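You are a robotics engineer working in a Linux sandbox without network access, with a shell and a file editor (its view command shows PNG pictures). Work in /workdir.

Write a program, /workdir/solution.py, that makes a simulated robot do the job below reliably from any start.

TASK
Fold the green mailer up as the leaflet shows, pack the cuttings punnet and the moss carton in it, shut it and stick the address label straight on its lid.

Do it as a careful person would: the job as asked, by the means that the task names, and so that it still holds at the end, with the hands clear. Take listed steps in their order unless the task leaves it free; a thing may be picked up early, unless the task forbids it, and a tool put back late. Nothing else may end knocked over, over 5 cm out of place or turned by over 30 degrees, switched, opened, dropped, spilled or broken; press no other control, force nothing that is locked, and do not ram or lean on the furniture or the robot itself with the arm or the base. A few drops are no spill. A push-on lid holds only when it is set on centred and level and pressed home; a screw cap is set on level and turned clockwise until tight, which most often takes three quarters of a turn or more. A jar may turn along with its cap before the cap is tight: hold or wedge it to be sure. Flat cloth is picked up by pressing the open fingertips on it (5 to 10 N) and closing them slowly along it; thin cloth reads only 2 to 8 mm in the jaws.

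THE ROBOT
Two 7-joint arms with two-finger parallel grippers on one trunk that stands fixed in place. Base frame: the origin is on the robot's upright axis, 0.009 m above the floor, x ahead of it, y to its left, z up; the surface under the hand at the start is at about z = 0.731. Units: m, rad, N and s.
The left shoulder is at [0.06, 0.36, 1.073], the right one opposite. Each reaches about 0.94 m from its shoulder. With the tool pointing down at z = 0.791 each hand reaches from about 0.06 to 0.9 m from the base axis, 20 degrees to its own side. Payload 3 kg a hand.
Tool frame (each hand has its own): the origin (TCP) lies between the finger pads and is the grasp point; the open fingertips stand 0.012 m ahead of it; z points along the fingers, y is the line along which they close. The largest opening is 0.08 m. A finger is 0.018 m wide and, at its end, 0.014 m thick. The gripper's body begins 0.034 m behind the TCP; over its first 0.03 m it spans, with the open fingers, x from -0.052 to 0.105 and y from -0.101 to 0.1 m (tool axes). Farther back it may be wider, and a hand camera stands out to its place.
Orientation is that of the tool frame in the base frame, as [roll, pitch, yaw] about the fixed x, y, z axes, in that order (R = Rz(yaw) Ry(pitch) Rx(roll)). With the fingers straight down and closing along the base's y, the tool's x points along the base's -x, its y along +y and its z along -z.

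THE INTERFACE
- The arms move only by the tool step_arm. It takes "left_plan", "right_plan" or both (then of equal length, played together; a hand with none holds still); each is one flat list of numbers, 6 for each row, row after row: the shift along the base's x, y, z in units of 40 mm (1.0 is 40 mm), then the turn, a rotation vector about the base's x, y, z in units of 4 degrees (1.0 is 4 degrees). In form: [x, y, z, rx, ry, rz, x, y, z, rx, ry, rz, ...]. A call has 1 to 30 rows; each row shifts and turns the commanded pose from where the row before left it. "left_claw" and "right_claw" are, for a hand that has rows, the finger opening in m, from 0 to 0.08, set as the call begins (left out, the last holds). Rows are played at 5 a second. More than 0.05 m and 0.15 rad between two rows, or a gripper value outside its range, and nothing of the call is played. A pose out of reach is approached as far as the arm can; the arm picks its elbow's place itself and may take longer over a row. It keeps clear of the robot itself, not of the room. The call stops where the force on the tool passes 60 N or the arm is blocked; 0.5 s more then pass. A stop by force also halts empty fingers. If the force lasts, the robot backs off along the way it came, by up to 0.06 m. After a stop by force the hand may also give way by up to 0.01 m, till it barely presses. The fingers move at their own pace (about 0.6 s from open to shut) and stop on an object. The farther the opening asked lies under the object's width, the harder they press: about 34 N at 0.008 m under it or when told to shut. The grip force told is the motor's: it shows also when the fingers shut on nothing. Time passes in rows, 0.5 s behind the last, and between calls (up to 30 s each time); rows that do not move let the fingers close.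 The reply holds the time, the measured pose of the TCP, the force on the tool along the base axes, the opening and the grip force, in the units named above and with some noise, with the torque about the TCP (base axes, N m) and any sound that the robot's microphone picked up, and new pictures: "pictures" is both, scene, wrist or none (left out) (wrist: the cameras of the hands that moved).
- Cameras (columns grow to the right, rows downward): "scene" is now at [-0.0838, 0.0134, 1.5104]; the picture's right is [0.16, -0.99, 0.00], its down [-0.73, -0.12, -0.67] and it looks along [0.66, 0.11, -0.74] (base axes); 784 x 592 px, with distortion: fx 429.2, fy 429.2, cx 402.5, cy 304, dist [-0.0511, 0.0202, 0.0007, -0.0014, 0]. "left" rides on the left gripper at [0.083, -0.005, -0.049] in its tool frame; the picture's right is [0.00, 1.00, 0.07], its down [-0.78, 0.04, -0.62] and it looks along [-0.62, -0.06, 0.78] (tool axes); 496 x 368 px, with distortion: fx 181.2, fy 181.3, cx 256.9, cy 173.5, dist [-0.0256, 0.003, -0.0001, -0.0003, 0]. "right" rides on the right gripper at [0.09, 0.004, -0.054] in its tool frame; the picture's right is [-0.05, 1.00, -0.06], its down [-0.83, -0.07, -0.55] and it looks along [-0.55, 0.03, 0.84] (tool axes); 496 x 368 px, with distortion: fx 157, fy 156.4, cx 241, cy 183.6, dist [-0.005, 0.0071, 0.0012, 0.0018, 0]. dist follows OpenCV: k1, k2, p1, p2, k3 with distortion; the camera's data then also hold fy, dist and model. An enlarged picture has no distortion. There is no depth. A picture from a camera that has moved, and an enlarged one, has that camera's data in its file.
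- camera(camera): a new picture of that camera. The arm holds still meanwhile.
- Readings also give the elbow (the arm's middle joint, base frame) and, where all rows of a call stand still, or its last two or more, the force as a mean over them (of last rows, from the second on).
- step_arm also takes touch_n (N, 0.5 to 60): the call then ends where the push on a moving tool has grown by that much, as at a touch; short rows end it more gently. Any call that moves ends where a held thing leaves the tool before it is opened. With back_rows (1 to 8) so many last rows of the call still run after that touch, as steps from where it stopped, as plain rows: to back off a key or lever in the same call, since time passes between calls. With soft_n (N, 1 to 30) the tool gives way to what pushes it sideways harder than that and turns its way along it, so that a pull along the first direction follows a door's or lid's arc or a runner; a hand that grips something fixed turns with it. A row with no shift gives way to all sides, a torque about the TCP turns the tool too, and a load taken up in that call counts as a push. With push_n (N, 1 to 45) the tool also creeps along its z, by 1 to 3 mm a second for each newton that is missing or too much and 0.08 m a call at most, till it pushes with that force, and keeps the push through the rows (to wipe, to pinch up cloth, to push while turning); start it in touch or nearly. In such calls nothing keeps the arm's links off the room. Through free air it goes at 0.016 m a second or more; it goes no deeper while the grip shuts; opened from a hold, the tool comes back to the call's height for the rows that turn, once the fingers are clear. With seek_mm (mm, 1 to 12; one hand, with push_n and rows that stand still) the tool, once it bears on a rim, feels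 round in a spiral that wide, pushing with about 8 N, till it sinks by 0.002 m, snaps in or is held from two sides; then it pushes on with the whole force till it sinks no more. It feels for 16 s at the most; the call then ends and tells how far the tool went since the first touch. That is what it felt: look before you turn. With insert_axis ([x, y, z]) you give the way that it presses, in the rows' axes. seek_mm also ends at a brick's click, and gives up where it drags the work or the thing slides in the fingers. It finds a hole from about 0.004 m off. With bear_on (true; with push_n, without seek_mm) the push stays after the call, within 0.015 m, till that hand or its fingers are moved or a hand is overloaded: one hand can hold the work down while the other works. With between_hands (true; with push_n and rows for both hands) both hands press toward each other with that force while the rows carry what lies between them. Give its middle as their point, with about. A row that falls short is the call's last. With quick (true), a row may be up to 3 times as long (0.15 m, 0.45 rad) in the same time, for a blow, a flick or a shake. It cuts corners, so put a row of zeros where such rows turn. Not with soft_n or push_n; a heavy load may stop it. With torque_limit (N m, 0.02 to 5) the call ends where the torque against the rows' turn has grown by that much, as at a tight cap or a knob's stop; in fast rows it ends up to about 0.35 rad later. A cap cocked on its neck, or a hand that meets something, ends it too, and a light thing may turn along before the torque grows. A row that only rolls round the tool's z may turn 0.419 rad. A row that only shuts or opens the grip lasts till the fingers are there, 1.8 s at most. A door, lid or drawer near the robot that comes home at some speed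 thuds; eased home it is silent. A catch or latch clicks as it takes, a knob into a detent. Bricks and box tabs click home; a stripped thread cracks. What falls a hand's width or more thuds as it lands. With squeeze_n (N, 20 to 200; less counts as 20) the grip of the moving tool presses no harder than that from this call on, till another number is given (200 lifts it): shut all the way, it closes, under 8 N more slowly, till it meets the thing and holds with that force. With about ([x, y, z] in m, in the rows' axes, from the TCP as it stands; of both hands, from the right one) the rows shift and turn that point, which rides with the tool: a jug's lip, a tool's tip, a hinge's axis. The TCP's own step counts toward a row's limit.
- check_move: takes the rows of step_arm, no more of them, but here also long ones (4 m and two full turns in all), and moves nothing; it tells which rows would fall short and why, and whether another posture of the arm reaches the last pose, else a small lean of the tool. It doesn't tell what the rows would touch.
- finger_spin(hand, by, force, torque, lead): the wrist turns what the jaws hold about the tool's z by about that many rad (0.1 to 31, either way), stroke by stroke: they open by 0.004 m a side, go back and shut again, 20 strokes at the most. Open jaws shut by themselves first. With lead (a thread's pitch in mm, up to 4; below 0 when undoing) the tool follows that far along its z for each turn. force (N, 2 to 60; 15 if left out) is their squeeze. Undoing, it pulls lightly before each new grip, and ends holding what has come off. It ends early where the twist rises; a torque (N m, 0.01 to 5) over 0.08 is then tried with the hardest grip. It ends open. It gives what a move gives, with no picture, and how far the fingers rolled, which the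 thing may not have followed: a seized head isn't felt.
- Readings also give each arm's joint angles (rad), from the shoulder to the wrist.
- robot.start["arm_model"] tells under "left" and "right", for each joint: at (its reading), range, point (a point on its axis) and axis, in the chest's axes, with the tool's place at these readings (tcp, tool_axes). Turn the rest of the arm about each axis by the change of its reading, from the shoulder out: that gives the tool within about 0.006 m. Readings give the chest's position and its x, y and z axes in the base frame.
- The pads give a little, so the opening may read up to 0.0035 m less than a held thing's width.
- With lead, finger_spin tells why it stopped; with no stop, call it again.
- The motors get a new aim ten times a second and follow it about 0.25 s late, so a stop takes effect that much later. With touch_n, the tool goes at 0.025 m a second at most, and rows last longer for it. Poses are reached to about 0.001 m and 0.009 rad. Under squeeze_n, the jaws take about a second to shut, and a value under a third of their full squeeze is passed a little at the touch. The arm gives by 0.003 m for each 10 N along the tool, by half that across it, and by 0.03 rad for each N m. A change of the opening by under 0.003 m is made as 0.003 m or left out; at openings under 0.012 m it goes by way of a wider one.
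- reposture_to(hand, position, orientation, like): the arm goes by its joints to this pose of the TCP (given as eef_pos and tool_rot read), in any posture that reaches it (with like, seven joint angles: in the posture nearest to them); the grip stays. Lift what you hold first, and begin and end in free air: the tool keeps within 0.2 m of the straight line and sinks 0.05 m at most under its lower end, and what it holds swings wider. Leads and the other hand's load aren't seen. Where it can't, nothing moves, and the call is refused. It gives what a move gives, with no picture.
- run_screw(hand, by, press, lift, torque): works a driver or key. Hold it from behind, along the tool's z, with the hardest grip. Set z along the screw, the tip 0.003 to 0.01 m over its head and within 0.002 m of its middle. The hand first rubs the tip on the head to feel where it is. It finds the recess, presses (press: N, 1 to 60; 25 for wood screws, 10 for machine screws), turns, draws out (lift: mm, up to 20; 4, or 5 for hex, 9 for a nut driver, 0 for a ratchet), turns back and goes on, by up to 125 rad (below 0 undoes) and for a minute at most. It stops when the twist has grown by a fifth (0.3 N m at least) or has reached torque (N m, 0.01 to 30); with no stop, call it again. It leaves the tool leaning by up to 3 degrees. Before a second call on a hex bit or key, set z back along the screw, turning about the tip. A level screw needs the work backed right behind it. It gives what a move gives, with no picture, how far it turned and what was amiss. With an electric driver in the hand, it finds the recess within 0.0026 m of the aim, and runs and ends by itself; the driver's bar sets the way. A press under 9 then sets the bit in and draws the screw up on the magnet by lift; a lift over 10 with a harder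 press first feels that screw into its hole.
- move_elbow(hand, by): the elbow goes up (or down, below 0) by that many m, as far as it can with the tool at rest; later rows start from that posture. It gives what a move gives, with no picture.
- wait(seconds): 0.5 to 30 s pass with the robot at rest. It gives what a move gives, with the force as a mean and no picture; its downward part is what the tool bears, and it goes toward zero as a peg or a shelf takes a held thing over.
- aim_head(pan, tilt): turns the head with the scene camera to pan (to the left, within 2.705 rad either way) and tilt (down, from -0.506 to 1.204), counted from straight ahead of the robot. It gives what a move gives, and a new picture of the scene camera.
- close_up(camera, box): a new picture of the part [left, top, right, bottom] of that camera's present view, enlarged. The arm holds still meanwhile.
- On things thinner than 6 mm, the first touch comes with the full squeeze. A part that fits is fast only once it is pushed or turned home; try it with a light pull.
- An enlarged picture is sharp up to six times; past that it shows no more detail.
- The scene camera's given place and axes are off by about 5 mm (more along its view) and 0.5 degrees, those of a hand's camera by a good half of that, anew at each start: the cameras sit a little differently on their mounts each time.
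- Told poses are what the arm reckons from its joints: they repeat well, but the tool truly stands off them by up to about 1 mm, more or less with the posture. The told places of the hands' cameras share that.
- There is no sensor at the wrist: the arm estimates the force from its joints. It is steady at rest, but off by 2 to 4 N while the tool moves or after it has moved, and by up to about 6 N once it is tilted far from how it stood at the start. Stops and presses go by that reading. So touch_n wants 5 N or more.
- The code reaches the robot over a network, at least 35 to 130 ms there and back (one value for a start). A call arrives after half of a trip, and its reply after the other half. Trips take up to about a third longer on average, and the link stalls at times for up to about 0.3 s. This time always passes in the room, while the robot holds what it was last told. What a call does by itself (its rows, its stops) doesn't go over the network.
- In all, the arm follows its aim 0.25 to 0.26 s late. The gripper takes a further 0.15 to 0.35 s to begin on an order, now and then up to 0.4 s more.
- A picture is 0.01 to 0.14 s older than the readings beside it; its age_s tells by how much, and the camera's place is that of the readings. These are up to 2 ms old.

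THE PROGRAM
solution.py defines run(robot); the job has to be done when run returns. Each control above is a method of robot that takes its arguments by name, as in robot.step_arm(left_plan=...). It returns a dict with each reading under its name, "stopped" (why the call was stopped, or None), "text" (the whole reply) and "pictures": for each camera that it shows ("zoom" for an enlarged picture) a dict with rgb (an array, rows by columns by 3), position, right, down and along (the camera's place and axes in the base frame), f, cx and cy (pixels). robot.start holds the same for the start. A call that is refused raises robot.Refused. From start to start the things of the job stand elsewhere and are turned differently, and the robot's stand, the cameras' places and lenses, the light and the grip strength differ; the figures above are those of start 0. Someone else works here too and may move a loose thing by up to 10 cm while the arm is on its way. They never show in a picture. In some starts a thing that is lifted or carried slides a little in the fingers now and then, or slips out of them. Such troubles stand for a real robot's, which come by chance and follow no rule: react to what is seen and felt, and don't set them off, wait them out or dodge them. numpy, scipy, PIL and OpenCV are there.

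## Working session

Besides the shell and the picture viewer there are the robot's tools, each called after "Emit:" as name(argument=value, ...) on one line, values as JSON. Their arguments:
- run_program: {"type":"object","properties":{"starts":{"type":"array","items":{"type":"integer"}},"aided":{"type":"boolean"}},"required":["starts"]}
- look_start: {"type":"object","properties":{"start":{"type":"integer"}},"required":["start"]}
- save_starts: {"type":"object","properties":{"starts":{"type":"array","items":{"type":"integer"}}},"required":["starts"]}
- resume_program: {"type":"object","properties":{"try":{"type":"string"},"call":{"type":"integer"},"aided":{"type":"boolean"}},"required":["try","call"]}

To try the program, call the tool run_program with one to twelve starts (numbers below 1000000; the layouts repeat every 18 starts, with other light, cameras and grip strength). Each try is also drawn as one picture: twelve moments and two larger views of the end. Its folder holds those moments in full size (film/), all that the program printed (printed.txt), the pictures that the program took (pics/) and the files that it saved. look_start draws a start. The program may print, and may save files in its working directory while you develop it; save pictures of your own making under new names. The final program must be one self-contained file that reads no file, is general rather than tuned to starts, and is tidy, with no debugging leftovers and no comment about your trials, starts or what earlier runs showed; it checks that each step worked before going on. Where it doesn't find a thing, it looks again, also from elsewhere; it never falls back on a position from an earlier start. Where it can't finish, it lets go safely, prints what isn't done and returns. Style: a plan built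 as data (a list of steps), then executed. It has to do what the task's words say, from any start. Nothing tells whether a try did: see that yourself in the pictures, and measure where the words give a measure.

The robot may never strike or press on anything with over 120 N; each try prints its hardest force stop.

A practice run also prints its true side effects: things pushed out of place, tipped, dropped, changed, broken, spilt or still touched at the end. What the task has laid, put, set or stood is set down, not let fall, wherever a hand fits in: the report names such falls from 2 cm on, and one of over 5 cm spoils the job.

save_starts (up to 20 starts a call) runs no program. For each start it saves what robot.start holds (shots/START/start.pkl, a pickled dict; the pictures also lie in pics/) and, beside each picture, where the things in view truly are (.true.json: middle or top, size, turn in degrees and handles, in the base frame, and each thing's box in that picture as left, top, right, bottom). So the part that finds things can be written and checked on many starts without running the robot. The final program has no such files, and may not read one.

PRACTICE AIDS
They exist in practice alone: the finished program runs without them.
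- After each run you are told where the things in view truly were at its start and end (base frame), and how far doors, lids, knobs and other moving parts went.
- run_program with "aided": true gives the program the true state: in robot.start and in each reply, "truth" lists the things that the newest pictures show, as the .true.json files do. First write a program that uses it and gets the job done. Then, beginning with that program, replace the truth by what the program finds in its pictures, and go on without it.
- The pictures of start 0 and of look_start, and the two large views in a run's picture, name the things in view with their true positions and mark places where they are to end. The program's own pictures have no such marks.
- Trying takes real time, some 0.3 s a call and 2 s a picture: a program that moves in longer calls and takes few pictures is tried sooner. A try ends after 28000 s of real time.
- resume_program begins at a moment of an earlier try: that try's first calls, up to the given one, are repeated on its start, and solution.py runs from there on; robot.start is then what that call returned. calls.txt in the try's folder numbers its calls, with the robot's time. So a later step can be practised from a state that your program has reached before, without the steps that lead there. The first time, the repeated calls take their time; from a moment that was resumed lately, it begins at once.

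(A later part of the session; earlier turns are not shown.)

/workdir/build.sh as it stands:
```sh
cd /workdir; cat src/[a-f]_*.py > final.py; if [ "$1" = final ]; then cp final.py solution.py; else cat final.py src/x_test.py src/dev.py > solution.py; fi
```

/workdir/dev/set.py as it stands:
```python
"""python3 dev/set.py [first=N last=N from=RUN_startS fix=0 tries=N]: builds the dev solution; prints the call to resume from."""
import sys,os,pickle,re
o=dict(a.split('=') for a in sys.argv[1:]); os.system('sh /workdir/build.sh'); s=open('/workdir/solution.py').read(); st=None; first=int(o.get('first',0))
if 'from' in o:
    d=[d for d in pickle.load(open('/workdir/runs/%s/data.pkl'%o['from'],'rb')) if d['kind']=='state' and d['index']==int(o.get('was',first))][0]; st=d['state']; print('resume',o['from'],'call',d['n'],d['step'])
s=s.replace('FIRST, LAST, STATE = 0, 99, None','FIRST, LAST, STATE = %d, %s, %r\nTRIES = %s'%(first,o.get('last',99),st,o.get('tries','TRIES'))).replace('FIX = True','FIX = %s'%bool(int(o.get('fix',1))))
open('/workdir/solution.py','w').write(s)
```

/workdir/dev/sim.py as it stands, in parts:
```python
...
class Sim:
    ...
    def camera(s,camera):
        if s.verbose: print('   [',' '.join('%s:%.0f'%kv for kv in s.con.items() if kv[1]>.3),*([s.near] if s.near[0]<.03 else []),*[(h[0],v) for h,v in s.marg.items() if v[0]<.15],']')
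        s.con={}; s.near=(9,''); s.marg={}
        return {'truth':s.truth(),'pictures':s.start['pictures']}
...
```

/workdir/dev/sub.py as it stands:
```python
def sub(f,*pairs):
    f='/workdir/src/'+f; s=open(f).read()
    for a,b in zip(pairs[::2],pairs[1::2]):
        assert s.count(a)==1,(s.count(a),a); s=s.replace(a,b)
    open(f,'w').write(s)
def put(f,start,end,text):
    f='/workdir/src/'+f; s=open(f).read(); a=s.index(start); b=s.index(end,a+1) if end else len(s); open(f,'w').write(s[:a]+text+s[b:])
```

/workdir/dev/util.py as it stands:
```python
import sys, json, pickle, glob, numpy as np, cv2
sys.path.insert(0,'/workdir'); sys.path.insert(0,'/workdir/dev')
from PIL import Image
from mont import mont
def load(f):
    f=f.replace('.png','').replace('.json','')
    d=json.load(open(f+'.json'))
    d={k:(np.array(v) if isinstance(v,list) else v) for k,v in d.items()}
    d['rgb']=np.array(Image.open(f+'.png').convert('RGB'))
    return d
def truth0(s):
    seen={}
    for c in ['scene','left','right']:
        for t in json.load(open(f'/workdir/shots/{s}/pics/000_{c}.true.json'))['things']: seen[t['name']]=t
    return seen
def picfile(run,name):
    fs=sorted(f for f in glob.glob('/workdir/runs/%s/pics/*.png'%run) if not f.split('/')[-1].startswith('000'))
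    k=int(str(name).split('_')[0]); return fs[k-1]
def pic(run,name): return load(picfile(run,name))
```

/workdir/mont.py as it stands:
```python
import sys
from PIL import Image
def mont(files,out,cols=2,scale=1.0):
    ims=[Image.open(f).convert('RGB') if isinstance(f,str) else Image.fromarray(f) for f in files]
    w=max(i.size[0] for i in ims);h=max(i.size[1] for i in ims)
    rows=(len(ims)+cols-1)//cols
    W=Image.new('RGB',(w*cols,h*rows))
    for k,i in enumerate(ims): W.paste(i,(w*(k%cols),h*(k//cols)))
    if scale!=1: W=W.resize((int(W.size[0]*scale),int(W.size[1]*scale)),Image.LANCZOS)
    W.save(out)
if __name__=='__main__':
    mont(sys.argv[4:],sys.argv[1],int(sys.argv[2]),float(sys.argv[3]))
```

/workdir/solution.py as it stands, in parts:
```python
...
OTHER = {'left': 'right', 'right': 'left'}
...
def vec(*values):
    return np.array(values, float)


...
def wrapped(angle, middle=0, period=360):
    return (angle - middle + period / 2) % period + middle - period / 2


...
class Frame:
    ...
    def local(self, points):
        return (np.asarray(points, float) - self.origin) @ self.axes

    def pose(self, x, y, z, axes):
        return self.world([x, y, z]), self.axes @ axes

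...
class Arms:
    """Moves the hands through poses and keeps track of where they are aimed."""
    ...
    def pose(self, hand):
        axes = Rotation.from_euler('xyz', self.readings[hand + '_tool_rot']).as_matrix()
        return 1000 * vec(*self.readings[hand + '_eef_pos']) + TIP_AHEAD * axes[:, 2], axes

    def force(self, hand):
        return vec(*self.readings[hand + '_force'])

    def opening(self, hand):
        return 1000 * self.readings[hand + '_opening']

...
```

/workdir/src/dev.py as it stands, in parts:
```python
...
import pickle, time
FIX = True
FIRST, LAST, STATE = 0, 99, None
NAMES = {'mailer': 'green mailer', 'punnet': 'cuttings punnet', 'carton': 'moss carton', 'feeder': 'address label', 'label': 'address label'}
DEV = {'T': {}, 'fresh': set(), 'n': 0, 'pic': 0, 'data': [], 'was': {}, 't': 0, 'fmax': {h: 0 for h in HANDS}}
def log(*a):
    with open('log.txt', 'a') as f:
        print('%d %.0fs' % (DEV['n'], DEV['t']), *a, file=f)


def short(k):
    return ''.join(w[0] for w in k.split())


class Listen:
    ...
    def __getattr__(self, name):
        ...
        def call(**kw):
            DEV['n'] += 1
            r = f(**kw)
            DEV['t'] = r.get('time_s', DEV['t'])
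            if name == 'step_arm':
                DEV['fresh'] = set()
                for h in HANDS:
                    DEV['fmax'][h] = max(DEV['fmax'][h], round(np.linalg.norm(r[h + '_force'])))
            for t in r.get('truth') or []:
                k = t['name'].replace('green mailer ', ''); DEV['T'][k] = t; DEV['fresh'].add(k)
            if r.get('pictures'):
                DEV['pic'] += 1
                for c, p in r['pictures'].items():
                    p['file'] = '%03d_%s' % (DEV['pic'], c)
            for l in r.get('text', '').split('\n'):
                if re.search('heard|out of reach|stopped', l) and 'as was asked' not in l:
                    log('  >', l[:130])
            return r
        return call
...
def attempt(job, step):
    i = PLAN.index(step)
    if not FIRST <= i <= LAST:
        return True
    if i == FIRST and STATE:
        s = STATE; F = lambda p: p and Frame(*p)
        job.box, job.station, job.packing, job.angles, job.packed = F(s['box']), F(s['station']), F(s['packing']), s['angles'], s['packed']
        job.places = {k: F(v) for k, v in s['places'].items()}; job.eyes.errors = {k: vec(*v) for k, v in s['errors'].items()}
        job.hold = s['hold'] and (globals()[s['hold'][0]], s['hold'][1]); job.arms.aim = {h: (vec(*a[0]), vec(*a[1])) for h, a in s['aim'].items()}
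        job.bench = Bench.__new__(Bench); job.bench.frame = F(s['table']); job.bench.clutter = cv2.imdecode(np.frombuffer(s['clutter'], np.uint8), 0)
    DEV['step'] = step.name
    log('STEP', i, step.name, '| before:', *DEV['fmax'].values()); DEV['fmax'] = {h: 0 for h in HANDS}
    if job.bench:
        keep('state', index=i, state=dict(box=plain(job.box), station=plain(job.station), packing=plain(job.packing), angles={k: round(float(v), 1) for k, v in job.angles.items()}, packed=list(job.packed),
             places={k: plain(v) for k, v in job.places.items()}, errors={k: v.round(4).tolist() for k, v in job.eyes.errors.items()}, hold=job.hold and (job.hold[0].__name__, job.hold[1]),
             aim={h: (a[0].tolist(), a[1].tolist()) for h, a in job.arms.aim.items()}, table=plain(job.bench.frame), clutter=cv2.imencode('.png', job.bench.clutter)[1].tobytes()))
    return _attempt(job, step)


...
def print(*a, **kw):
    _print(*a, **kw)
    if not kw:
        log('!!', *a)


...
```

```bash
cd /workdir && wc -l dev/sim.py dev/try.py dev/dry.py && cat dev/try.py && sed -n 1,400p dev/sim.py
```

```text
  207 dev/sim.py
   15 dev/try.py
   83 dev/dry.py
  305 total
"""python3 dev/try.py 'steps' [load=..] [save=..] [show=t,t,..]"""
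import sys; sys.path[:0]=['/workdir','/workdir/dev']
import os; os.system('sh /workdir/build.sh')
from sim import *
import solution as S
o=dict(a.split('=',1) for a in sys.argv[2:]); E=lambda k,d:eval(o[k]) if k in o else d
s=Sim(E('start',1),pose=E('pose',None),edge=E('edge',95),mu=E('mu',.85),muc=E('muc',.35),verbose=E('v',1)); S.CAMS=('scene',); S.TABLE_Z=s.z*1000
if 'load' in o: s.load(pickle.load(open(f'/tmp/{o["load"]}.pkl','rb')))
for k,(q,mx) in E('fold',{}).items():
    i=s.hn.index(k); s.d.qpos[s.qa[i]]=np.radians(q); s.mx[i]=mx; s.rest[i]=q-.055*mx
    if k[1:]=='iw' and q>85: s.click.add(k[0])
if sys.argv[1]: S.STEPS=eval(sys.argv[1],vars(S))
S.run(s)
if 'save' in o: pickle.dump(s.save(),open(f'/tmp/{o["save"]}.pkl','wb'))
if 'show' in o: s.show(E('show',0),E('views',((20,25),)),c=E('c',(0,0,70)),span=E('span',420))
"""Offline replica: floating compliant hands + mailer, kinematic arms for reach checks."""
import sys,pickle,copy; sys.path[:0]=['/workdir','/workdir/dev']
import numpy as np, mujoco, cv2
from scipy.spatial.transform import Rotation as Rot
from scipy.spatial import ConvexHull
from util import truth0
A=np.array; HANDS=('left','right')
def rect(x0,x1,y0,y1): return [(x0,y0),(x1,y0),(x1,y1),(x0,y1)]
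P={'base':(None,(0,0),None,rect(-88,88,-51.5,51.5),0),
 'fw':('base',(0,-51.5),(0,-1),rect(-85.5,85.5,-114.5,-51.5),171),
 'bw':('base',(0,51.5),(0,1),rect(-85.5,85.5,51.5,114.5),171),
 'l':('bw',(0,114.5),(0,1),rect(-78,78,114.5,213.5),156),
 'tf':('l',(0,213.5),(0,1),[(-73,213.5),(73,213.5),(73,251),(67,265),(53,271),(-53,271),(-67,265),(-73,251)],146)}
for n,s in (('r',1),('l',-1)):
    M=lambda pts,t=1:[(s*x,t*y) for x,y in pts]
    for e,t in (('f',-1),('b',1)):
        P[n+e+'e']=(e+'w',(s*84.5,t*80),(s,0),M([(85.5,54.5),(128,54.5),(132,58.5),(132,97),(108,111.5),(85.5,113)],t),58)
    P[n+'ow']=('base',(s*88,0),(s,0),M(rect(88,151,-53,53)),106)
    P[n+'wt']=(n+'ow',(s*151,0),(s,0),M(rect(151,158,-49,49)),100)
    P[n+'iw']=(n+'wt',(s*158,0),(s,0),M([(158,-48.7),(218.7,-46.3),(218.7,46.3),(158,48.7)]),98)
    P[n+'lw']=('l',(s*76,160),(s,0),M([(78,117),(85,118),(100,125),(120,144),(131,160),(131,189.5),(78,208)]),91)
FULL={'f':'front','b':'back','e':'ear','w':'wall'}
def fullname(k):
    if k in('fw','bw','l','tf'): return {'fw':'front wall','bw':'back wall','l':'lid','tf':'tuck flap'}[k]
    return {'r':'right ','l':'left '}[k[0]]+{'fe':'front ear','be':'back ear','ow':'outer wall','wt':'wall top','iw':'inner wall','lw':'lid wing'}[k[1:]]
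def lay(rows): return [(x,y,12-w) for w,x0,x1,y0,y1 in rows for x in(x0,x1) for y in(y0,y1)]
HP={'body':lay([(46,-16,16,-97,97),(52,-19,19,-102,102),(100,-27,27,-102,102),(112,-31,31,-90,90)]),
    'block':lay([(46,-52,-32,-14,14),(82,-52,-32,-14,14)]),'cam':lay([(55,70,105,-14,14),(90,70,105,-14,14)]),
    'stick':[(x,y,12-w) for x,w in((25,90),(25,102),(80,75),(80,87)) for y in(-8,8)],
    'pilot':lay([(115,30,88,-22,22),(160,30,88,-22,22)]),
    'wrist':[(r*np.cos(a),r*np.sin(a),12-w) for w,r in((112,44),(140,55),(290,55)) for a in np.arange(10)*np.pi/5]}
FING=lambda s:[(x,s*y,z) for x,y,z in lay([(0,-8.4,8.4,0,12.8),(.6,-9,9,0,13.3),(17,-9,9,0,13.3)])]
ROOT=lambda s:[(x,s*y,z) for x,y,z in lay([(15,-9,9,.5,13.3),(30,-10.5,10.5,.5,21.5),(38,-11.5,11.5,.5,24.5),(46,-11.5,11.5,.5,24.5)])]
def S(v): return ' '.join('%.6g'%x for x in np.ravel(v))
def quat(R): return Rot.from_matrix(R).as_quat()[[3,0,1,2]]
def segd(a,b,c,d):
    t=np.linspace(0,1,9)[:,None]
    return np.linalg.norm((a+(b-a)*t)[:,None]-(c+(d-c)*t)[None],axis=2).min()
def rod(a,t):
    K=A([[0,-a[2],a[1]],[a[2],0,-a[0]],[-a[1],a[0],0]]); return np.eye(3)+np.sin(t)*K+(1-np.cos(t))*K@K
class Arm:
    def __init__(s,m,chest):
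        s.q0=A(m['at']); s.q=s.q0.copy(); s.rg=A(m['range']); s.pt=A(m['point'])+chest; s.ax=A(m['axis']); s.ax/=np.linalg.norm(s.ax,axis=1)[:,None]
        s.tcp=A(m['tcp'])+chest; s.R0=Rot.from_matrix(A(m['tool_axes']).T).as_matrix()
    def fk(s,q):
        R=np.eye(3); t=np.zeros(3); ps=[];ax=[]
        for i in range(7):
            ps.append(R@s.pt[i]+t); ax.append(R@s.ax[i]); Q=rod(s.ax[i],q[i]-s.q0[i]); t=t+R@(s.pt[i]-Q@s.pt[i]); R=R@Q
        return R@s.tcp+t,R@s.R0,A(ps),A(ax)
    def ik(s,p,R,n=12):
        q=s.q
        for it in range(n):
            a,B,ps,ax=s.fk(q); e=np.r_[p-a,.3*Rot.from_matrix(R@B.T).as_rotvec()]
            if it>1 and np.abs(e).max()<3e-4: break
            J=np.vstack([np.cross(ax,a-ps).T,.3*ax.T])
            lo,hi=q-s.rg[:,0],s.rg[:,1]-q
            g=np.clip(.3-lo,0,1)-np.clip(.3-hi,0,1); g[2]-=.02*q[2]
            Ji=J.T@np.linalg.inv(J@J.T+1e-4*np.eye(6)); dq=Ji@e+(g-Ji@J@g)*(.5 if it<n-4 else 0)
            q=np.clip(q+dq*min(1,.25/np.abs(dq).max()),*s.rg.T)
        s.q=q; return np.abs(e).max()
    def caps(s):
        a,B,ps,ax=s.fk(s.q); z=B[:,2]; u=ax[4]*np.sign(ax[4]@(ps[3]-ps[4])); n=ax[5]; W=ps[4]
        return {'column':(ps[1]-[0,0,.333],ps[1]-[0,0,.05],.065),'shoulder':(ps[1]-.06*ax[1],ps[1]+.06*ax[1],.065),'upper':(ps[1],ps[3],.06),'elbow':(ps[3]-.06*ax[3],ps[3]+.06*ax[3],.06),'fore':(W+.36*u,W+.21*u,.06),'side+':(W+.075*n+.14*u,W+.085*n,.04),'side-':(W-.075*n+.14*u,W-.085*n,.04),'w6':(W,a-.207*z,.052),'wrist':(a-.14*z,a-.25*z,.045),'pilot':(a-.128*z,a-.128*z+.06*B[:,0],.03),'body':(a-.066*z-.072*B[:,1],a-.066*z+.072*B[:,1],.033),'cam':(a-.06*z-.04*B[:,0],a-.06*z+.088*B[:,0],.02)}
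class Refused(Exception): pass
class Sim:
    Refused=Refused
    def __init__(s,start=1,pose=None,edge=75,mu=.85,muc=.35,verbose=True):
        st=pickle.load(open(f'/workdir/shots/{start}/start.pkl','rb')); T=truth0(start); s.T=T; s.verbose=verbose
        m=T['green mailer']; z=s.z=m['foot_top_z'][0]; pose=pose or (*m['centre'][:2],m['yaw']); RB=Rot.from_euler('z',pose[2],degrees=True).as_matrix()
        s.mesh={}
        def geom(n,pts,extra): s.mesh[n]=A(pts,float)/1000; return f'<geom name="{n}" type="mesh" mesh="{n}" {extra}/>'
        def body(k):
            par,h,o,poly,L=P[k]
            g=geom(k,[(x-h[0],y-h[1],t) for x,y in poly for t in(-1.5,1.5)],f'density="170" friction="{muc}"')+''.join(body(c) for c in P if P[c][0]==k)
            if not par: return f'<body name="base" pos="{pose[0]} {pose[1]} {z+.0015}" quat="{S(quat(RB))}"><freejoint/>{g}</body>'
            return f'<body name="{k}" pos="{S((A(h)-P[par][1])/1000)} 0"><joint name="{k}" axis="{o[1]} {-o[0]} 0" range="-3.1 {1.75 if k[1:] in("wt","iw") else 3.1}" armature="2e-5" solimpfriction=".9995 .9999 .001" solreffriction=".002 1" damping="{L*3e-5}" frictionloss="{L*2e-5}"/>{g}</body>'
        def box(n,c,sz,R,extra,free=''): return f'<body name="{n}" pos="{S(c)}" quat="{S(quat(R))}">{free}'+geom(n,[A([a,b,c_])*sz*500 for a in(-1,1) for b in(-1,1) for c_ in(-1,1)],extra)+'</body>'
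        w=body('base')
        w+=f'<geom name="table" type="box" size=".7 .25 .0125" pos="{S(A([*pose[:2],z-.0125])+RB@[.35,.25-edge/1000,0])}" quat="{S(quat(RB))}" friction=".28" priority="1"/>'
        for n in('label feeder','cuttings punnet','moss carton'):
            if n in T: t=T[n]; w+=box(n.split()[1],t['centre'],A(t['size']),Rot.from_euler('z',t['yaw'],degrees=True).as_matrix(),'mass=".04" friction=".35"','' if 'feeder' in n else '<freejoint/>')
        eq=act=ten=''; s.aim={}
        for h in HANDS:
            p=A(st[h+'_eef_pos']); R=Rot.from_euler('xyz',st[h+'_tool_rot']).as_matrix(); s.aim[h]=(p,R); H=h[0].upper(); at=f'pos="{S(p)}" quat="{S(quat(R))}"'
            w+=f'<body name="m{h}" mocap="true" {at}/><body name="{h}" {at} gravcomp="1"><freejoint/><inertial pos="0 0 0" mass="1" diaginertia=".008 .008 .008"/>'
            w+=''.join(geom(H+n,v,'friction=".5" priority="2"') for n,v in HP.items())
            for c,k in(('+',1),('-',-1)):
                w+=f'<body name="{H}f{c}" gravcomp="1"><joint name="{H}f{c}" type="slide" axis="0 {k} 0" range="0 .04" armature="1" damping="200"/>'+geom(H+'f'+c,FING(k),f'mass=".02" friction="{mu} .012" condim="4" priority="2"')+geom(H+'g'+c,ROOT(k),f'mass=".02" friction="{mu}" priority="2"')+'</body>'
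            ten+=f'<fixed name="{H}"><joint joint="{H}f+" coef=".5"/><joint joint="{H}f-" coef=".5"/></fixed>'; act+=f'<position tendon="{H}" kp="16000" forcerange="-60 60"/>'
            w+='</body>'; eq+=f'<weld body1="m{h}" body2="{h}" solref="-1200 -35" solimp=".5 .5 .001" torquescale="2"/><joint joint1="{H}f+" joint2="{H}f-" solref="-500 -30" solimp=".5 .5 .001"/>'
        xml=f'<mujoco><compiler angle="radian"/><option timestep=".001" integrator="implicitfast" cone="elliptic" impratio="60"/><default><geom solref=".004 1" solimp=".95 .99 .001"/><joint solreflimit=".004 1"/></default><asset>'+''.join(f'<mesh name="{n}" vertex="{S(v)}"/>' for n,v in s.mesh.items())+f'</asset><worldbody>{w}</worldbody><equality>{eq}</equality><tendon>{ten}</tendon><actuator>{act}</actuator><contact><exclude body1="Lf+" body2="Lf-"/><exclude body1="Rf+" body2="Rf-"/></contact></mujoco>'
        s.m=mujoco.MjModel.from_xml_string(xml); s.d=mujoco.MjData(s.m)
        s.hn=[k for k in P if P[k][0]]; s.jid=A([s.m.joint(k).id for k in s.hn]); s.qa=s.m.jnt_qposadr[s.jid]; s.M=A([P[k][4]*9e-4 for k in s.hn])
        s.mx=np.full(len(s.hn),13.); s.rest=s.mx*0; s.claw={h:.08 for h in HANDS}
        for n in('Lf+','Lf-','Rf+','Rf-'): s.d.joint(n).qpos=.04
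        s.arm={h:Arm(st['arm_model'][h],A(st['chest position'])) for h in HANDS}
        s.film=[]; s.con={}; s.F={h:np.zeros(3) for h in HANDS}; s.names=[s.m.geom(i).name for i in range(s.m.ngeom)]; s.near=(9,''); s.marg={}; s.click=set(); s.sound=''
        s.faces={}
        for _ in range(20): s.tick()
        s.start=dict(st); s.start.update(s.reply()); s.start['pictures']=st['pictures']; s.start['truth']=s.truth()
    def save(s): return copy.deepcopy((s.d.qpos,s.d.qvel,s.d.time,s.d.mocap_pos,s.d.mocap_quat,s.mx,s.rest,s.claw,s.aim,s.arm,s.click))
    def load(s,x):
        s.d.qpos[:],s.d.qvel[:],s.d.time,s.d.mocap_pos[:],s.d.mocap_quat[:],s.mx,s.rest,s.claw,s.aim,s.arm,s.click=copy.deepcopy(x); s.tick(); s.start.update(s.reply()); s.start['truth']=s.truth()
    def crease(s,q):
        s.mx=np.maximum(s.mx,q); band=np.maximum(1.3,.06*s.mx); fast=s.mx-.565*(s.mx-13)+band+.02*s.mx; slow=np.maximum(12,.47*s.mx)
        s.rest=np.clip(s.rest,q-fast,q+fast*.7); s.rest+=(np.clip(s.rest,q-slow,q+slow*.45)-s.rest)*.01/4
        k=s.M/np.radians(slow); s.m.dof_frictionloss[s.m.jnt_dofadr[s.jid]]=k*np.radians(band)
        return k
    def tick(s):
        q=np.degrees(s.d.qpos[s.qa]); k=s.crease(q); r=s.rest.copy()
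        for n in 'rl':
            i=[s.hn.index(n+x) for x in('ow','wt','iw')]
            if n not in s.click and q[i].sum()>267 and abs(q[i[0]]-90)<8: s.click.add(n); s.sound+='\nsound: a click'
            if n in s.click: r[i]=90; k[i]=3
        s.m.qpos_spring[s.qa]=np.radians(r); s.m.jnt_stiffness[s.jid]=k
        s.d.ctrl[:]=[s.claw[h]/2-(.004 if s.claw[h]==0 else 0) for h in HANDS]
        mujoco.mj_step(s.m,s.d,10)
    def sense(s):
        f=np.zeros(6); c={}; s.F={h:np.zeros(3) for h in HANDS}
        for i,(a,b) in enumerate(s.d.contact.geom):
            a,b=s.names[a],s.names[b]
            if 'table' in(a,b) and not(a[0] in'LR' or b[0] in'LR'): continue
            mujoco.mj_contactForce(s.m,s.d,i,f); k='/'.join(sorted(n.rstrip('+-').replace('Lg','Lf').replace('Rg','Rf') for n in(a,b))); c[k]=c.get(k,0)+f[0]; w=f[:3]@s.d.contact.frame[i].reshape(3,3)
            for n,sg in((a,-1),(b,1)):
                if n[0] in'LR': s.F['left' if n[0]=='L' else 'right']+=sg*w
        for k,v in c.items(): s.con[k]=max(s.con.get(k,0),v)
    def pose(s,h): b=s.d.body(h); return b.xpos.copy(),b.xmat.reshape(3,3).copy()
    def reply(s,stopped=None,text=''):
        r={'stopped':stopped,'text':'stop'+text+s.sound,'time_s':s.d.time,'pictures':{}}; s.sound=''
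        for h in HANDS:
            p,R=s.pose(h); H=h[0].upper()
            r.update({h+'_eef_pos':p,h+'_tool_rot':Rot.from_matrix(R).as_euler('xyz'),h+'_force':s.F[h].round(1),h+'_opening':round(float(s.d.joint(H+'f+').qpos[0]+s.d.joint(H+'f-').qpos[0]),4),h+'_grasp_force':0,h+'_joint angles':list(s.arm[h].q.round(2))})
        return r
    def step_arm(s,left_plan=None,right_plan=None,left_claw=None,right_claw=None,touch_n=None,**kw):
        rows={h:A(p).reshape(-1,6) for h,p in zip(HANDS,(left_plan,right_plan)) if p is not None}
        for h,c in zip(HANDS,(left_claw,right_claw)):
            if c is not None: assert h in rows and 0<=c<=.08; s.claw[h]=c
        n=len(next(iter(rows.values()))); assert n<=30
        s.sense(); F0=dict(s.F); stopped=None
        for i in range(n):
            d={h:(r[i,:3]*.04,np.radians(r[i,3:]*4)) for h,r in rows.items()}; a0=dict(s.aim)
            L=max(np.linalg.norm(x[0]) for x in d.values()); assert L<=.0501
            k=max(20,int(L/.025*100)) if touch_n else 20
            for j in range(1,k+1):
                for h,(a,b) in d.items():
                    t=np.linalg.norm(b); s.aim[h]=(a0[h][0]+a*j/k,rod(b/max(t,1e-12),t*j/k)@a0[h][1]); m=HANDS.index(h)
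                    s.d.mocap_pos[m]=s.aim[h][0]; mujoco.mju_mat2Quat(s.d.mocap_quat[m],s.aim[h][1].ravel())
                s.tick()
                if j%4==0:
                    s.sense()
                    if max(np.linalg.norm(s.F[h]) for h in HANDS)>60: stopped='force passed its limit'
                    elif touch_n and max(np.linalg.norm(s.F[h]-F0[h]) for h in d)>touch_n: stopped='touch'
                    if stopped: break
            for h in d:
                a=s.arm[h]; e=a.ik(*s.aim[h]); mg=np.minimum(a.q-a.rg[:,0],a.rg[:,1]-a.q)
                s.marg[h]=min(s.marg.get(h,(9,0)),(round(float(mg.min() if e<.002 else -e),3),int(mg.argmin())+1))
            cl,cr=(s.arm[h].caps() for h in HANDS)
            pl,pr=(A([np.linspace(v[0],v[1],7) for v in c.values()]) for c in(cl,cr)); rr=A([v[2] for v in cl.values()])
            D=np.linalg.norm(pl[:,None,:,None]-pr[None,:,None],axis=-1).min((2,3))-rr[:,None]-rr; ia,ib=np.unravel_index(D.argmin(),D.shape)
            s.near=min(s.near,(round(float(D.min()),3),list(cl)[ia]+'/'+list(cl)[ib]))
            s.film.append((s.d.time,s.d.qpos.copy()))
            if stopped: break
        for _ in range(50): s.tick()
        s.sense(); s.film.append((s.d.time,s.d.qpos.copy()))
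        if stopped:
            for h in (HANDS if 'limit' in stopped else rows):
                s.aim[h]=s.pose(h); s.d.mocap_pos[HANDS.index(h)]=s.aim[h][0]
        return s.reply(stopped)
    def reposture_to(s,hand,position,orientation,like):
        a=s.arm[hand]; q=a.q.round(1); a.q=np.clip(like,*a.rg.T); a.ik(*s.aim[hand],n=60); print('   reposture',hand,q,a.q.round(1)); return s.reply()
    def wait(s,seconds):
        for _ in range(int(seconds*100)): s.tick()
        return s.reply()
    def truth(s):
        p,R=s.pose('base'); T=dict(s.T)
        T['green mailer']=dict(T['green mailer'],centre=[round(float(x),4) for x in p],yaw=round(float(np.degrees(np.arctan2(R[1,0],R[0,0]))),1),tilt=round(float(np.degrees(np.arccos(min(1,R[2,2]))))))
        for n in('cuttings punnet','moss carton'):
            if n in T: p,R=s.pose(n.split()[1]); T[n]=dict(T[n],centre=list(p),yaw=np.degrees(np.arctan2(R[1,0],R[0,0])))
        for k,q in zip(s.hn,np.degrees(s.d.qpos[s.qa])): n='green mailer '+fullname(k); T[n]={'name':n,'now':q}
        return list(T.values())
    def camera(s,camera):
        if s.verbose: print('   [',' '.join('%s:%.0f'%kv for kv in s.con.items() if kv[1]>.3),*([s.near] if s.near[0]<.03 else []),*[(h[0],v) for h,v in s.marg.items() if v[0]<.15],']')
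        s.con={}; s.near=(9,''); s.marg={}
        return {'truth':s.truth(),'pictures':s.start['pictures']}
    def close_up(s,camera,box): return {'pictures':{'zoom':None}}
    def draw(s,q,az,el,c,span,W,H):
        d=mujoco.MjData(s.m); d.qpos[:]=q; mujoco.mj_kinematics(s.m,d); b=d.body('base'); R=b.xmat.reshape(3,3); yaw=np.arctan2(R[1,0],R[0,0])
        V=(Rot.from_euler('z',yaw+np.radians(az))*Rot.from_euler('x',-90-el,degrees=True)).as_matrix(); c=b.xpos+Rot.from_euler('z',yaw).apply(c)/1000; k=W/span*1000
        im=np.full((H,W,3),255,'u1'); zb=np.full((H,W),1e9); U,Vv=np.meshgrid(np.arange(W),np.arange(H))
        for n,v in s.mesh.items():
            if n not in s.faces:
                hl=ConvexHull(v); s.faces[n]=[(e,v[np.abs(v@e[:3]+e[3])<2e-5]) for e in np.unique(hl.equations.round(6),axis=0)]
            bd=d.body(int(s.m.geom(n).bodyid[0])); Q=V.T@bd.xmat.reshape(3,3); t=V.T@(bd.xpos-c)
            col=A((230,190,170) if n[0]=='L' else (170,180,240) if n[0]=='R' else (150,150,150) if n not in P else (60,210,220) if n[-1]=='e' and n!='base' else (90,190,90))
            for e,f in s.faces[n]:
                nn=Q@e[:3]
                if nn[2]>-1e-3: continue
                p=(f@Q.T+t)*k+[W/2,H/2,0]; hull=cv2.convexHull((p[:,:2]*16).astype('i4')); mk=np.zeros((H,W),'u1'); cv2.fillConvexPoly(mk,hull,1,8,4); cv2.polylines(mk,[hull],True,2,1,8,4)
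                zz=np.clip(p[0,2]-(nn[0]*(U-p[0,0])+nn[1]*(Vv-p[0,1]))/nn[2],p[:,2].min(),p[:,2].max()); ok=(mk>0)&(zz<zb); zb[ok]=zz[ok]
                im[ok]=col*(.6+.4*abs(nn@[.3,.5,.8])); im[ok&(mk==2)]=40
        return im
    def show(s,times,views=((20,25),),c=(0,0,70),span=420,W=300,H=220,cols=4,out='/tmp/m.png'):
        ts=A([t for t,_ in s.film]); ims=[]
        for t in times:
            for v in views:
                i=np.abs(ts-t).argmin(); im=s.draw(s.film[i][1],*v,c,span,W,H); cv2.putText(im,'%.1f'%ts[i],(2,12),0,.4,(0,0,0)); im[-1]=im[:,-1]=0; ims.append(im)
        ims+=[ims[0]*0]*(-len(ims)%cols); cv2.imwrite(out,np.vstack([np.hstack(ims[i:i+cols]) for i in range(0,len(ims),cols)]))
```

```bash
cd /workdir && cat dev/dry.py; python3 - <<'E'
import pickle
for s in (1,2,3,4):
  D=pickle.load(open('runs/038_start%d/data.pkl'%s,'rb'))
  for d in D:
    if d['kind']=='look' and 'right ears' in d['step']:
        print(s,d['n'],{''.join(w[0] for w in k.split()):d['T'][k].get('now') for k in d['fresh'] if 'now' in d['T'][k]}, d['T']['green mailer']['centre'],d['T']['green mailer']['yaw'], {''.join(w[0] for w in k.split()):round(v) for k,v in d['angles'].items() if abs(v)>2})
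E
grep -h "^ *>\|^[0-9]* *[a-z]" runs/028_start1/printed.txt | cut -c1-220 | head -40
```

```text
"""Kinematics-only run of the whole plan: reach, joint margins, arm spacing, hand-to-feeder room. python3 dev/dry.py 0,1,2 [v]"""
import sys,os,pickle,time; sys.path[:0]=['/workdir','/workdir/dev']
os.environ['OPENBLAS_NUM_THREADS']='1'; os.system('sh /workdir/build.sh')
import sim; from sim import Arm,A,HP,Rot,rod,truth0
import final as S; from final import *
from multiprocessing import Pool
cv2.setNumThreads(1)
BN=pickle.load(open('/workdir/dev/benches.pkl','rb'))
def dense(v):
    v=A(v,float); return np.unique(np.vstack([a+(v-a)*t for a in v for t in(0,.17,.33,.5)]).round(),axis=0)
PTS={k:dense(v) for k,v in HP.items()}; ALL=np.vstack(list(PTS.values())); WHO=sum(([k]*len(v) for k,v in PTS.items()),[])
def boxd(f,p,lo,hi):
    q=f.local(p); d=np.maximum(A(lo)-q,q-A(hi)); d=np.linalg.norm(np.maximum(d,0),axis=1)+np.minimum(d.max(1),0); return round(d.min()),WHO[d.argmin()]
class Dry:
    Refused=sim.Refused
    def __init__(s,n):
        st=s.st=pickle.load(open(f'/workdir/shots/{n}/start.pkl','rb')); s.clutter,tb,th=BN[n]; s.tb=Frame(*tb); s.th={k.replace('label','feeder'):Frame(*v) for k,v in th.items()}
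        s.clutter[:262,:243]=0; s.clutter[:196,243:380]=0
        s.arm={h:Arm(st['arm_model'][h],A(st['chest position'])) for h in HANDS}; s.aim={h:(A(st[h+'_eef_pos']),Rot.from_euler('xyz',st[h+'_tool_rot']).as_matrix()) for h in HANDS}
        s.claw=dict.fromkeys(HANDS,.08); s.t=0; s.calls=0; s.step=''; s.reset(); s.start=s.reply()
    def reset(s): s.marg={}; s.near=(9,''); s.fd=(999,''); s.wall=(999,''); s.rep=[]; s.trunk=999
    def reply(s,stopped=None):
        r={'stopped':stopped,'text':'click','time_s':s.t}; s.calls+=1
        for h in HANDS: r.update({h+'_eef_pos':s.aim[h][0],h+'_tool_rot':Rot.from_matrix(s.aim[h][1]).as_euler('xyz'),h+'_force':[0,0,0],h+'_opening':max(s.claw[h],.044 if 'pack' in s.step else .003),h+'_joint angles':s.arm[h].q})
        return r
    def step_arm(s,left_plan=None,right_plan=None,left_claw=None,right_claw=None,touch_n=None,**kw):
        rows={h:A(p).reshape(-1,6) for h,p in zip(HANDS,(left_plan,right_plan)) if p is not None}
        for h,c in zip(HANDS,(left_claw,right_claw)):
            if c is not None: assert h in rows and 0<=c<=.08; s.claw[h]=c
        n=len(next(iter(rows.values()))); assert n<=30; s.t+=.6+n*.2
        for i in range(n):
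            for h,r in rows.items():
                assert np.linalg.norm(r[i,:3])<=1.25 and np.linalg.norm(r[i,3:])<=2.14
                s.aim[h]=s.aim[h][0]+r[i,:3]*.04*(.41 if touch_n==6 else 1),spin(r[i,3:]*4)@s.aim[h][1]
                a=s.arm[h]; e=a.ik(*s.aim[h]); mg=np.minimum(a.q-a.rg[:,0],a.rg[:,1]-a.q)
                s.marg[h]=min(s.marg.get(h,(9,0)),(round(float(mg.min() if e<.002 else -e),3),int(mg.argmin())+1))
                p=1000*s.aim[h][0]+ALL@s.aim[h][1].T
                s.fd=min(s.fd,boxd(s.th['feeder'],p,(-60,-14,0),(60,104,75)),boxd(s.th['feeder'],p,(-26,-38,70),(26,0,76)))
                s.wall=min(s.wall,boxd(s.tb,p,(-900,505,0),(2000,900,900)),boxd(s.tb,p,(460,330,0),(1400,900,140)),boxd(s.tb,p,(460,380,0),(1400,900,285)))
                s.trunk=min(s.trunk,p[:,0].min())
            cl,cr=(s.arm[h].caps() for h in HANDS)
            pl,pr=(A([np.linspace(v[0],v[1],7) for v in c.values()]) for c in(cl,cr)); rr=A([v[2] for v in cl.values()])
            D=np.linalg.norm(pl[:,None,:,None]-pr[None,:,None],axis=-1).min((2,3))-rr[:,None]-rr; ia,ib=np.unravel_index(D.argmin(),D.shape)
            s.near=min(s.near,(round(float(D.min()),3),list(cl)[ia]+'/'+list(cl)[ib]))
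            D=np.linalg.norm(pl[:2,None,:,None]-pl[None,5:,None],axis=-1).min((2,3))-rr[:2,None]-rr[5:]; ia,ib=np.unravel_index(D.argmin(),D.shape)
            s.near=min(s.near,(round(float(D.min()),3),'own '+list(cl)[ia]+'/'+list(cl)[ib+5]))
        if os.environ.get('TR','@') in s.step:
            for h in rows:
                B=s.job.box; print('   ',h[0],B.local(1000*s.aim[h][0]).round().astype(int),(B.axes.T@-s.aim[h][1][:,2]).round(1),'cam%.0f'%azimuth(s.aim[h][1][:,0]),s.arm[h].q.round(1),s.marg[h],s.near if s.near[0]<.03 else '',s.fd if s.fd[0]<15 else '')
            s.reset()
        return s.reply('touch' if touch_n==6 else None)
    def wait(s,seconds): s.t+=seconds; return s.reply()
    def reposture_to(s,hand,position,orientation,like):
        a=s.arm[hand]; s.rep.append(hand[0]); a.q=np.clip(like,*a.rg.T); a.ik(*s.aim[hand],n=60); return s.reply()
REST={'front wall':[0,39,39,39,39,83],'back wall':[0,0,0,24,24,85]}
def one(n):
    r=Dry(n); job=r.job=Job(r); out=[]; rest={k:list(v) for k,v in REST.items()}
    class E:
        errors={}
        take=close_up=lambda *a,**k:None
        table=lambda *a:r.tb
        def find(s,p,name,area,ext,**k): return r.th[name] if ext[0]>200 else area
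        def fit(s,p,box,ang,lee,calibrate=False): return box,ang,1
    job.eyes=E(); job.search=lambda name,*a:r.th[name]
    def look(worked=None,**k):
        for c in worked or {}:
            job.angles[c]=(rest[c] or [90]).pop(0) if c in rest else 95 if 'ear' in c or 'wing' in c else job.angles[c]
    job.look=look
    def init(s,*a): s.frame,s.clutter=r.tb,r.clutter
    Bench.__init__=init; sl=slide
    def logged(job,hand,frames,*a):
        out.append('    slide %s %s'%(hand,' > '.join('%.0f,%.0f,%.0f'%(*r.tb.local(f.origin)[:2],f.yaw) for f in (frames[0],frames[len(frames)//2],frames[-1])))); sl(job,hand,frames,*a)
    S.slide=logged
    if hasattr(S,'DRY'): S.DRY(job)
    for st in PLAN:
        r.step=st.name; r.reset(); t0=time.time()
        try: job.take_hold(*st.hold); st.action(job,*st.arguments)
        except Trouble as e: out.append('  TROUBLE %s %s'%(st.name,e)); break
        w=[f'{h[0]}{v}' for h,v in r.marg.items() if v[0]<.06]+[f'near{r.near}']*(r.near[0]<.012)+[f'feeder{r.fd}']*(r.fd[0]<12)+[f'wall{r.wall}']*(r.wall[0]<15)+['rep'+''.join(r.rep)]*bool(r.rep)+['x%.0f'%r.trunk]*int(r.trunk<170)+['%.0fs cpu'%(time.time()-t0)]*(time.time()-t0>8)
        if w: out.append('  %s: %s'%(st.name,' '.join(w).replace("'",'').replace(', ',',')))
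    return '%d station %.0f,%.0f,%.0f (%.0f) pack +%.0f (%.0f) %.0fs %d calls\n'%(n,*r.tb.local(job.station.origin)[:2],job.station.yaw-r.tb.yaw,gap(job.station,RIGHT_SHOULDER),gap(job.station,job.packing),gap(job.packing,RIGHT_SHOULDER),r.t,r.calls)+'\n'.join(l for l in out if len(sys.argv)>2 or 'slide ' not in l)
if __name__=='__main__':
    for o in Pool(2,maxtasksperchild=1).imap(one,eval('[%s]'%sys.argv[1]) if sys.argv[1]!='all' else range(18)): print(o.rstrip())
1 147 {'bw': 75.5, 'lbe': -6.1, 'low': 0.0, 'rwt': -0.3, 'fw': 83.3, 'lwt': -0.4, 'riw': 0.3, 'llw': 0.1, 'rlw': 0.0, 'lfe': -0.6, 'liw': 0.4} [0.479, 0.167, 0.736] -100.0 {'fw': 83, 'bw': 75, 'l': 2, 'lbe': -7, 'rbe': -6, 'riw': -3}
1 167 {'lbe': -6.1, 'low': -0.0, 'rwt': 0.9, 'row': 0.0, 'lwt': -0.4, 'riw': 1.1, 'rlw': -1.1, 'rfe': 93.0, 'rbe': 86.2, 'lfe': 0.0, 'liw': 0.4} [0.483, 0.169, 0.736] -99.0 {'fw': 82, 'bw': 75, 'lbe': -7, 'rbe': -7}
2 187 {'bw': 74.8, 'low': 0.0, 'rwt': -0.2, 'fw': 84.8, 'lfe': -0.5, 'lwt': -0.6, 'riw': 0.2, 'llw': 0.1, 'rlw': 1.0, 'lbe': -9.2, 'liw': 0.6} [0.445, 0.398, 0.752] -80.0 {'fw': 84, 'bw': 75, 'lbe': -9, 'rbe': -8, 'row': 2, 'rwt': -3, 'riw': -4}
2 207 {'low': -0.0, 'rwt': 1.3, 'row': 0.0, 'lfe': -0.6, 'lwt': -0.5, 'riw': 1.3, 'llw': 0.1, 'rlw': 0.3, 'rfe': 11.8, 'rbe': 54.7, 'lbe': -9.2, 'liw': 0.5} [0.466, 0.417, 0.752] -72.0 {'fw': 84, 'bw': 75, 'lbe': -8, 'rfe': -2, 'rbe': -6, 'rwt': -2, 'riw': -3}
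3 149 {'bw': 74.8, 'low': 0.0, 'rwt': -0.3, 'fw': 84.4, 'lwt': -0.5, 'lfe': -0.5, 'riw': 0.3, 'llw': 0.1, 'rlw': 0.0, 'lbe': -8.8, 'liw': 0.5} [0.475, 0.224, 0.749] -94.0 {'fw': 84, 'bw': 74, 'lbe': -10, 'rbe': -8}
3 169 {'low': -0.0, 'rwt': 0.7, 'row': 0.0, 'lwt': -0.4, 'lfe': 0.7, 'riw': 1.0, 'rlw': 0.0, 'rfe': 94.3, 'rbe': 83.9, 'lbe': -8.8, 'liw': 0.4} [0.481, 0.229, 0.749] -93.0 {'fw': 83, 'bw': 74, 'lbe': -10, 'rbe': -8, 'rlw': 2}
4 173 {'bw': 75.6, 'low': 0.0, 'rwt': -0.2, 'fw': 84.1, 'lwt': -0.5, 'lfe': -0.4, 'riw': 0.2, 'llw': 0.1, 'rlw': 0.0, 'lbe': -10.0, 'liw': 0.5} [0.504, 0.4, 0.744] -72.0 {'fw': 83, 'bw': 75, 'lbe': -9, 'rbe': -13, 'row': 2, 'rwt': -2, 'riw': -3}
4 193 {'low': -0.0, 'rwt': 1.2, 'row': 0.0, 'lwt': -0.2, 'lfe': -1.0, 'riw': 1.2, 'llw': 0.1, 'rlw': 0.0, 'rfe': 16.5, 'rbe': 58.8, 'lbe': -10.0, 'liw': 0.2} [0.525, 0.419, 0.744] -64.0 {'fw': 82, 'bw': 76, 'lbe': -8, 'rfe': -3, 'rbe': -16}
413 g9 16.8 28.1 (489, 147, 736, -97.0, 0) [4, -2, 18] [-4, 5, 1] liw=105 lwt=70
  > heard: click
415 g7 9.6 10.6 (488, 146, 736, -97.0, 0) [0, -2, 12] [0, 5, 2] bw=88 liw=100 lwt=80
417 g5 9.6 22.0 (488, 146, 736, -97.0, 0) [0, -2, 12] [0, 5, 2] 
418 g0 9.3 36.9 (488, 146, 736, -97.0, 0) [2, -2, 11] [0, 5, 3] 
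420 d4 [-84.7 -18.7  29.6] (488, 146, 736, -97.0, 0) [-1, -3, 22] [-1, 6, 2] 
421 d8 [-84.6 -18.6  29.5] (488, 146, 736, -97.0, 0) [-2, -6, 32] [0, 6, 2] 
423 d0 [-84.9 -18.8  29.4] (488, 146, 736, -97.0, 0) [1, -1, 11] [0, 5, 2] 
426 open (488, 146, 736, -97.0, 0) [0, 0, 0] [0, 4, 3] liw=98
431 press (489, 146, 736, -97.0, 0) [1, -4, 17] [1, 5, 3] liw=87 lwt=92
436 free (488, 147, 736, -97.0, 0) [0, 1, -1] [-1, 3, 1] 
```

```bash
cd /workdir && ls runs/038_start1/film runs/038_start3/film runs/038_start4/film | tr '\n' ' '; python3 mont.py /tmp/m.png 2 0.9 runs/038_start2/film/10_*.png runs/038_start4/film/10_*.png runs/038_start1/film/10_*.png runs/038_start3/film/10_*.png
```

```text
runs/038_start1/film: 00_0s.png 01_27s.png 02_51s.png 03_77s.png 04_111s.png 05_141s.png 06_185s.png 07_241s.png 08_309s.png 09_349s.png 10_382s.png 11_436s.png  runs/038_start3/film: 00_0s.png 01_29s.png 02_45s.png 03_73s.png 04_106s.png 05_129s.png 06_198s.png 07_246s.png 08_307s.png 09_347s.png 10_379s.png 11_433s.png  runs/038_start4/film: 00_0s.png 01_25s.png 02_34s.png 03_63s.png 04_77s.png 05_105s.png 06_126s.png 07_164s.png 08_191s.png 09_253s.png 10_295s.png 11_318s.png 
```

View /tmp/m.png

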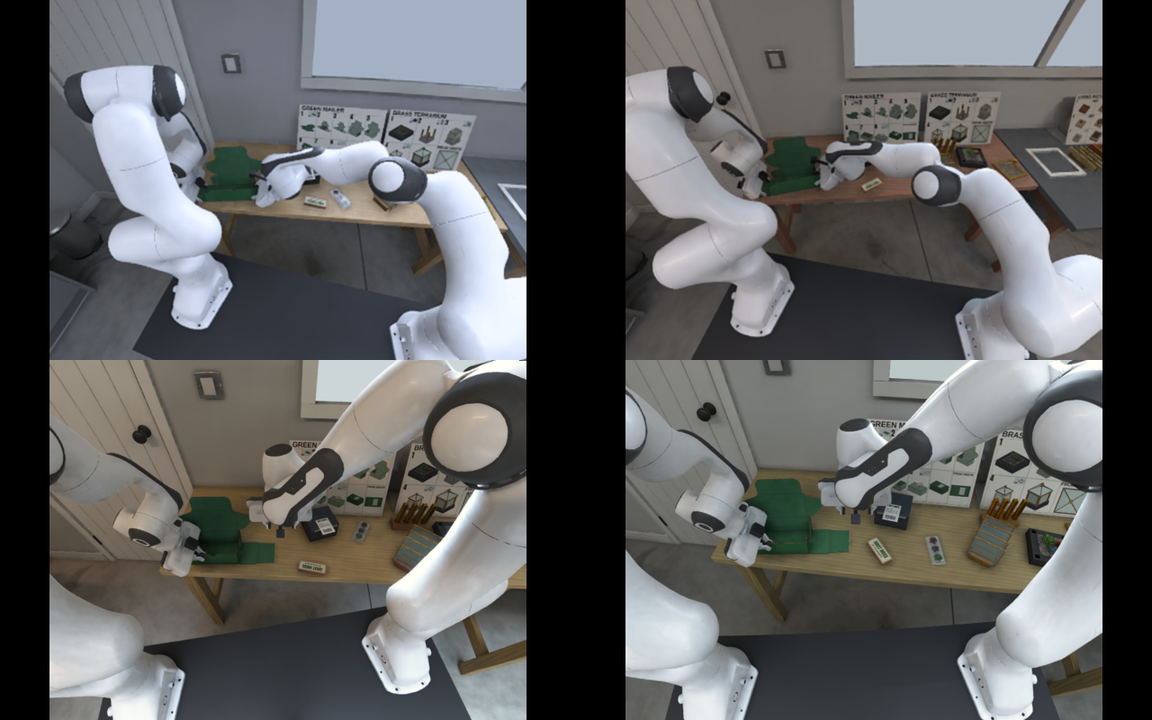

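```bash
cd /workdir/dev && python3 - <<'E'
from sub import *
sub('dev.py', "FIX = True\n", "FIX = True\nTRACE = ()\n",
"""                    log('  >', l[:130])
""", """                    log('  >', l[:70])
            job = DEV.get('job')
            if name in ('step_arm', 'wait') and DEV.get('index') in TRACE:
                h = DEV['hand'] = 'right' if 'right_plan' in kw else 'left' if 'left_plan' in kw else DEV.get('hand', 'right')
                now = Arms(None, r); DEV['fresh'] = set()
                for c in (h, OTHER[h]):
                    self.camera(camera=c)
                T, out = DEV['T'], ''
                for k, n in (('green mailer', 'box'), ('cuttings punnet', 'P'), ('moss carton', 'C'), ('address label', 'L')):
                    if k in DEV['fresh']:
                        v = np.r_[job.box.local(1000 * vec(*T[k]['centre'])), wrapped(T[k]['yaw'] - job.box.yaw), T[k].get('tilt', 0)].round().astype(int)
                        if np.abs(v - DEV['was'].get(k, v * (n != 'box'))).max() > 1:
                            out += ' %s=%s' % (n, ','.join(map(str, v))); DEV['was'][k] = v
                        DEV['was'].setdefault(k, v)
                for k in job.angles:
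                    if k in DEV['fresh'] and abs(T[k]['now'] - DEV['was'].get(k, 0)) > 2.5:
                        DEV['was'][k] = T[k]['now']; out += ' %s=%.0f' % (short(k), T[k]['now'])
                j = lambda v: ','.join('%d' % round(x) for x in v)
                log('p%d' % (DEV['pic'] - 1), h[0], j(job.box.local(now.pose(h)[0])), 'g%.0f' % now.opening(h), 'F' + j(now.force(h) @ job.box.axes), 'o' + j(now.force(OTHER[h]) @ job.box.axes) + out)
""",
"    DEV['step'] = step.name\n", "    DEV['step'], DEV['index'], DEV['job'] = step.name, i, job\n")
s=open('set.py').read()
s=s.replace("open('/workdir/solution.py','w')","s=s.replace('TRACE = ()','TRACE = [%s]'%o.get('trace',''))\nopen('/workdir/solution.py','w')")
open('set.py','w').write(s)
E
cd .. && for r in 025 027 028; do grep -h -A8 "def rolling" runs/${r}_start1/solution.py | grep -E "corner =|lean ="; grep -h -A3 "for angle in (120" runs/${r}_start1/solution.py; done; python3 dev/set.py first=9 last=9 from=038_start2 tries=1 trace=9
```

```text
        corner = hinge + 37 * heading(90 + angle) + CARD / 2 * heading(angle)
        lean = np.interp(angle, [100, 180], [20, 0])
    for angle in (120, 135, 150, 160, 170, 180):
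        pose, gap = rolling(angle)
        arms.go(hand, pose, pose, speed=STEADY, jaws=gap if angle < 180 else 4)
        job.note(str(angle))
        corner = hinge + 37 * heading(90 + angle) + CARD / 2 * heading(angle)
        lean = np.interp(angle, [100, 180], [20, 0])
    for angle in (120, 135, 150, 160, 170, 180):
        pose, gap = rolling(angle)
        arms.go(hand, pose, pose, speed=STEADY, jaws=gap if angle < 180 else 9)
        job.note(str(angle))
        corner = hinge + 37 * heading(90 + angle) + CARD / 2 * heading(angle)
        lean = np.interp(angle, [100, 180], [20, 0])
    for angle in (120, 135, 150, 160, 170, 180):
        pose, gap = rolling(angle)
        arms.go(hand, pose, pose, speed=STEADY, jaws=gap if angle < 180 else 9)
        job.note(str(angle))
resume 038_start2 call 182 fold the right ears in
```

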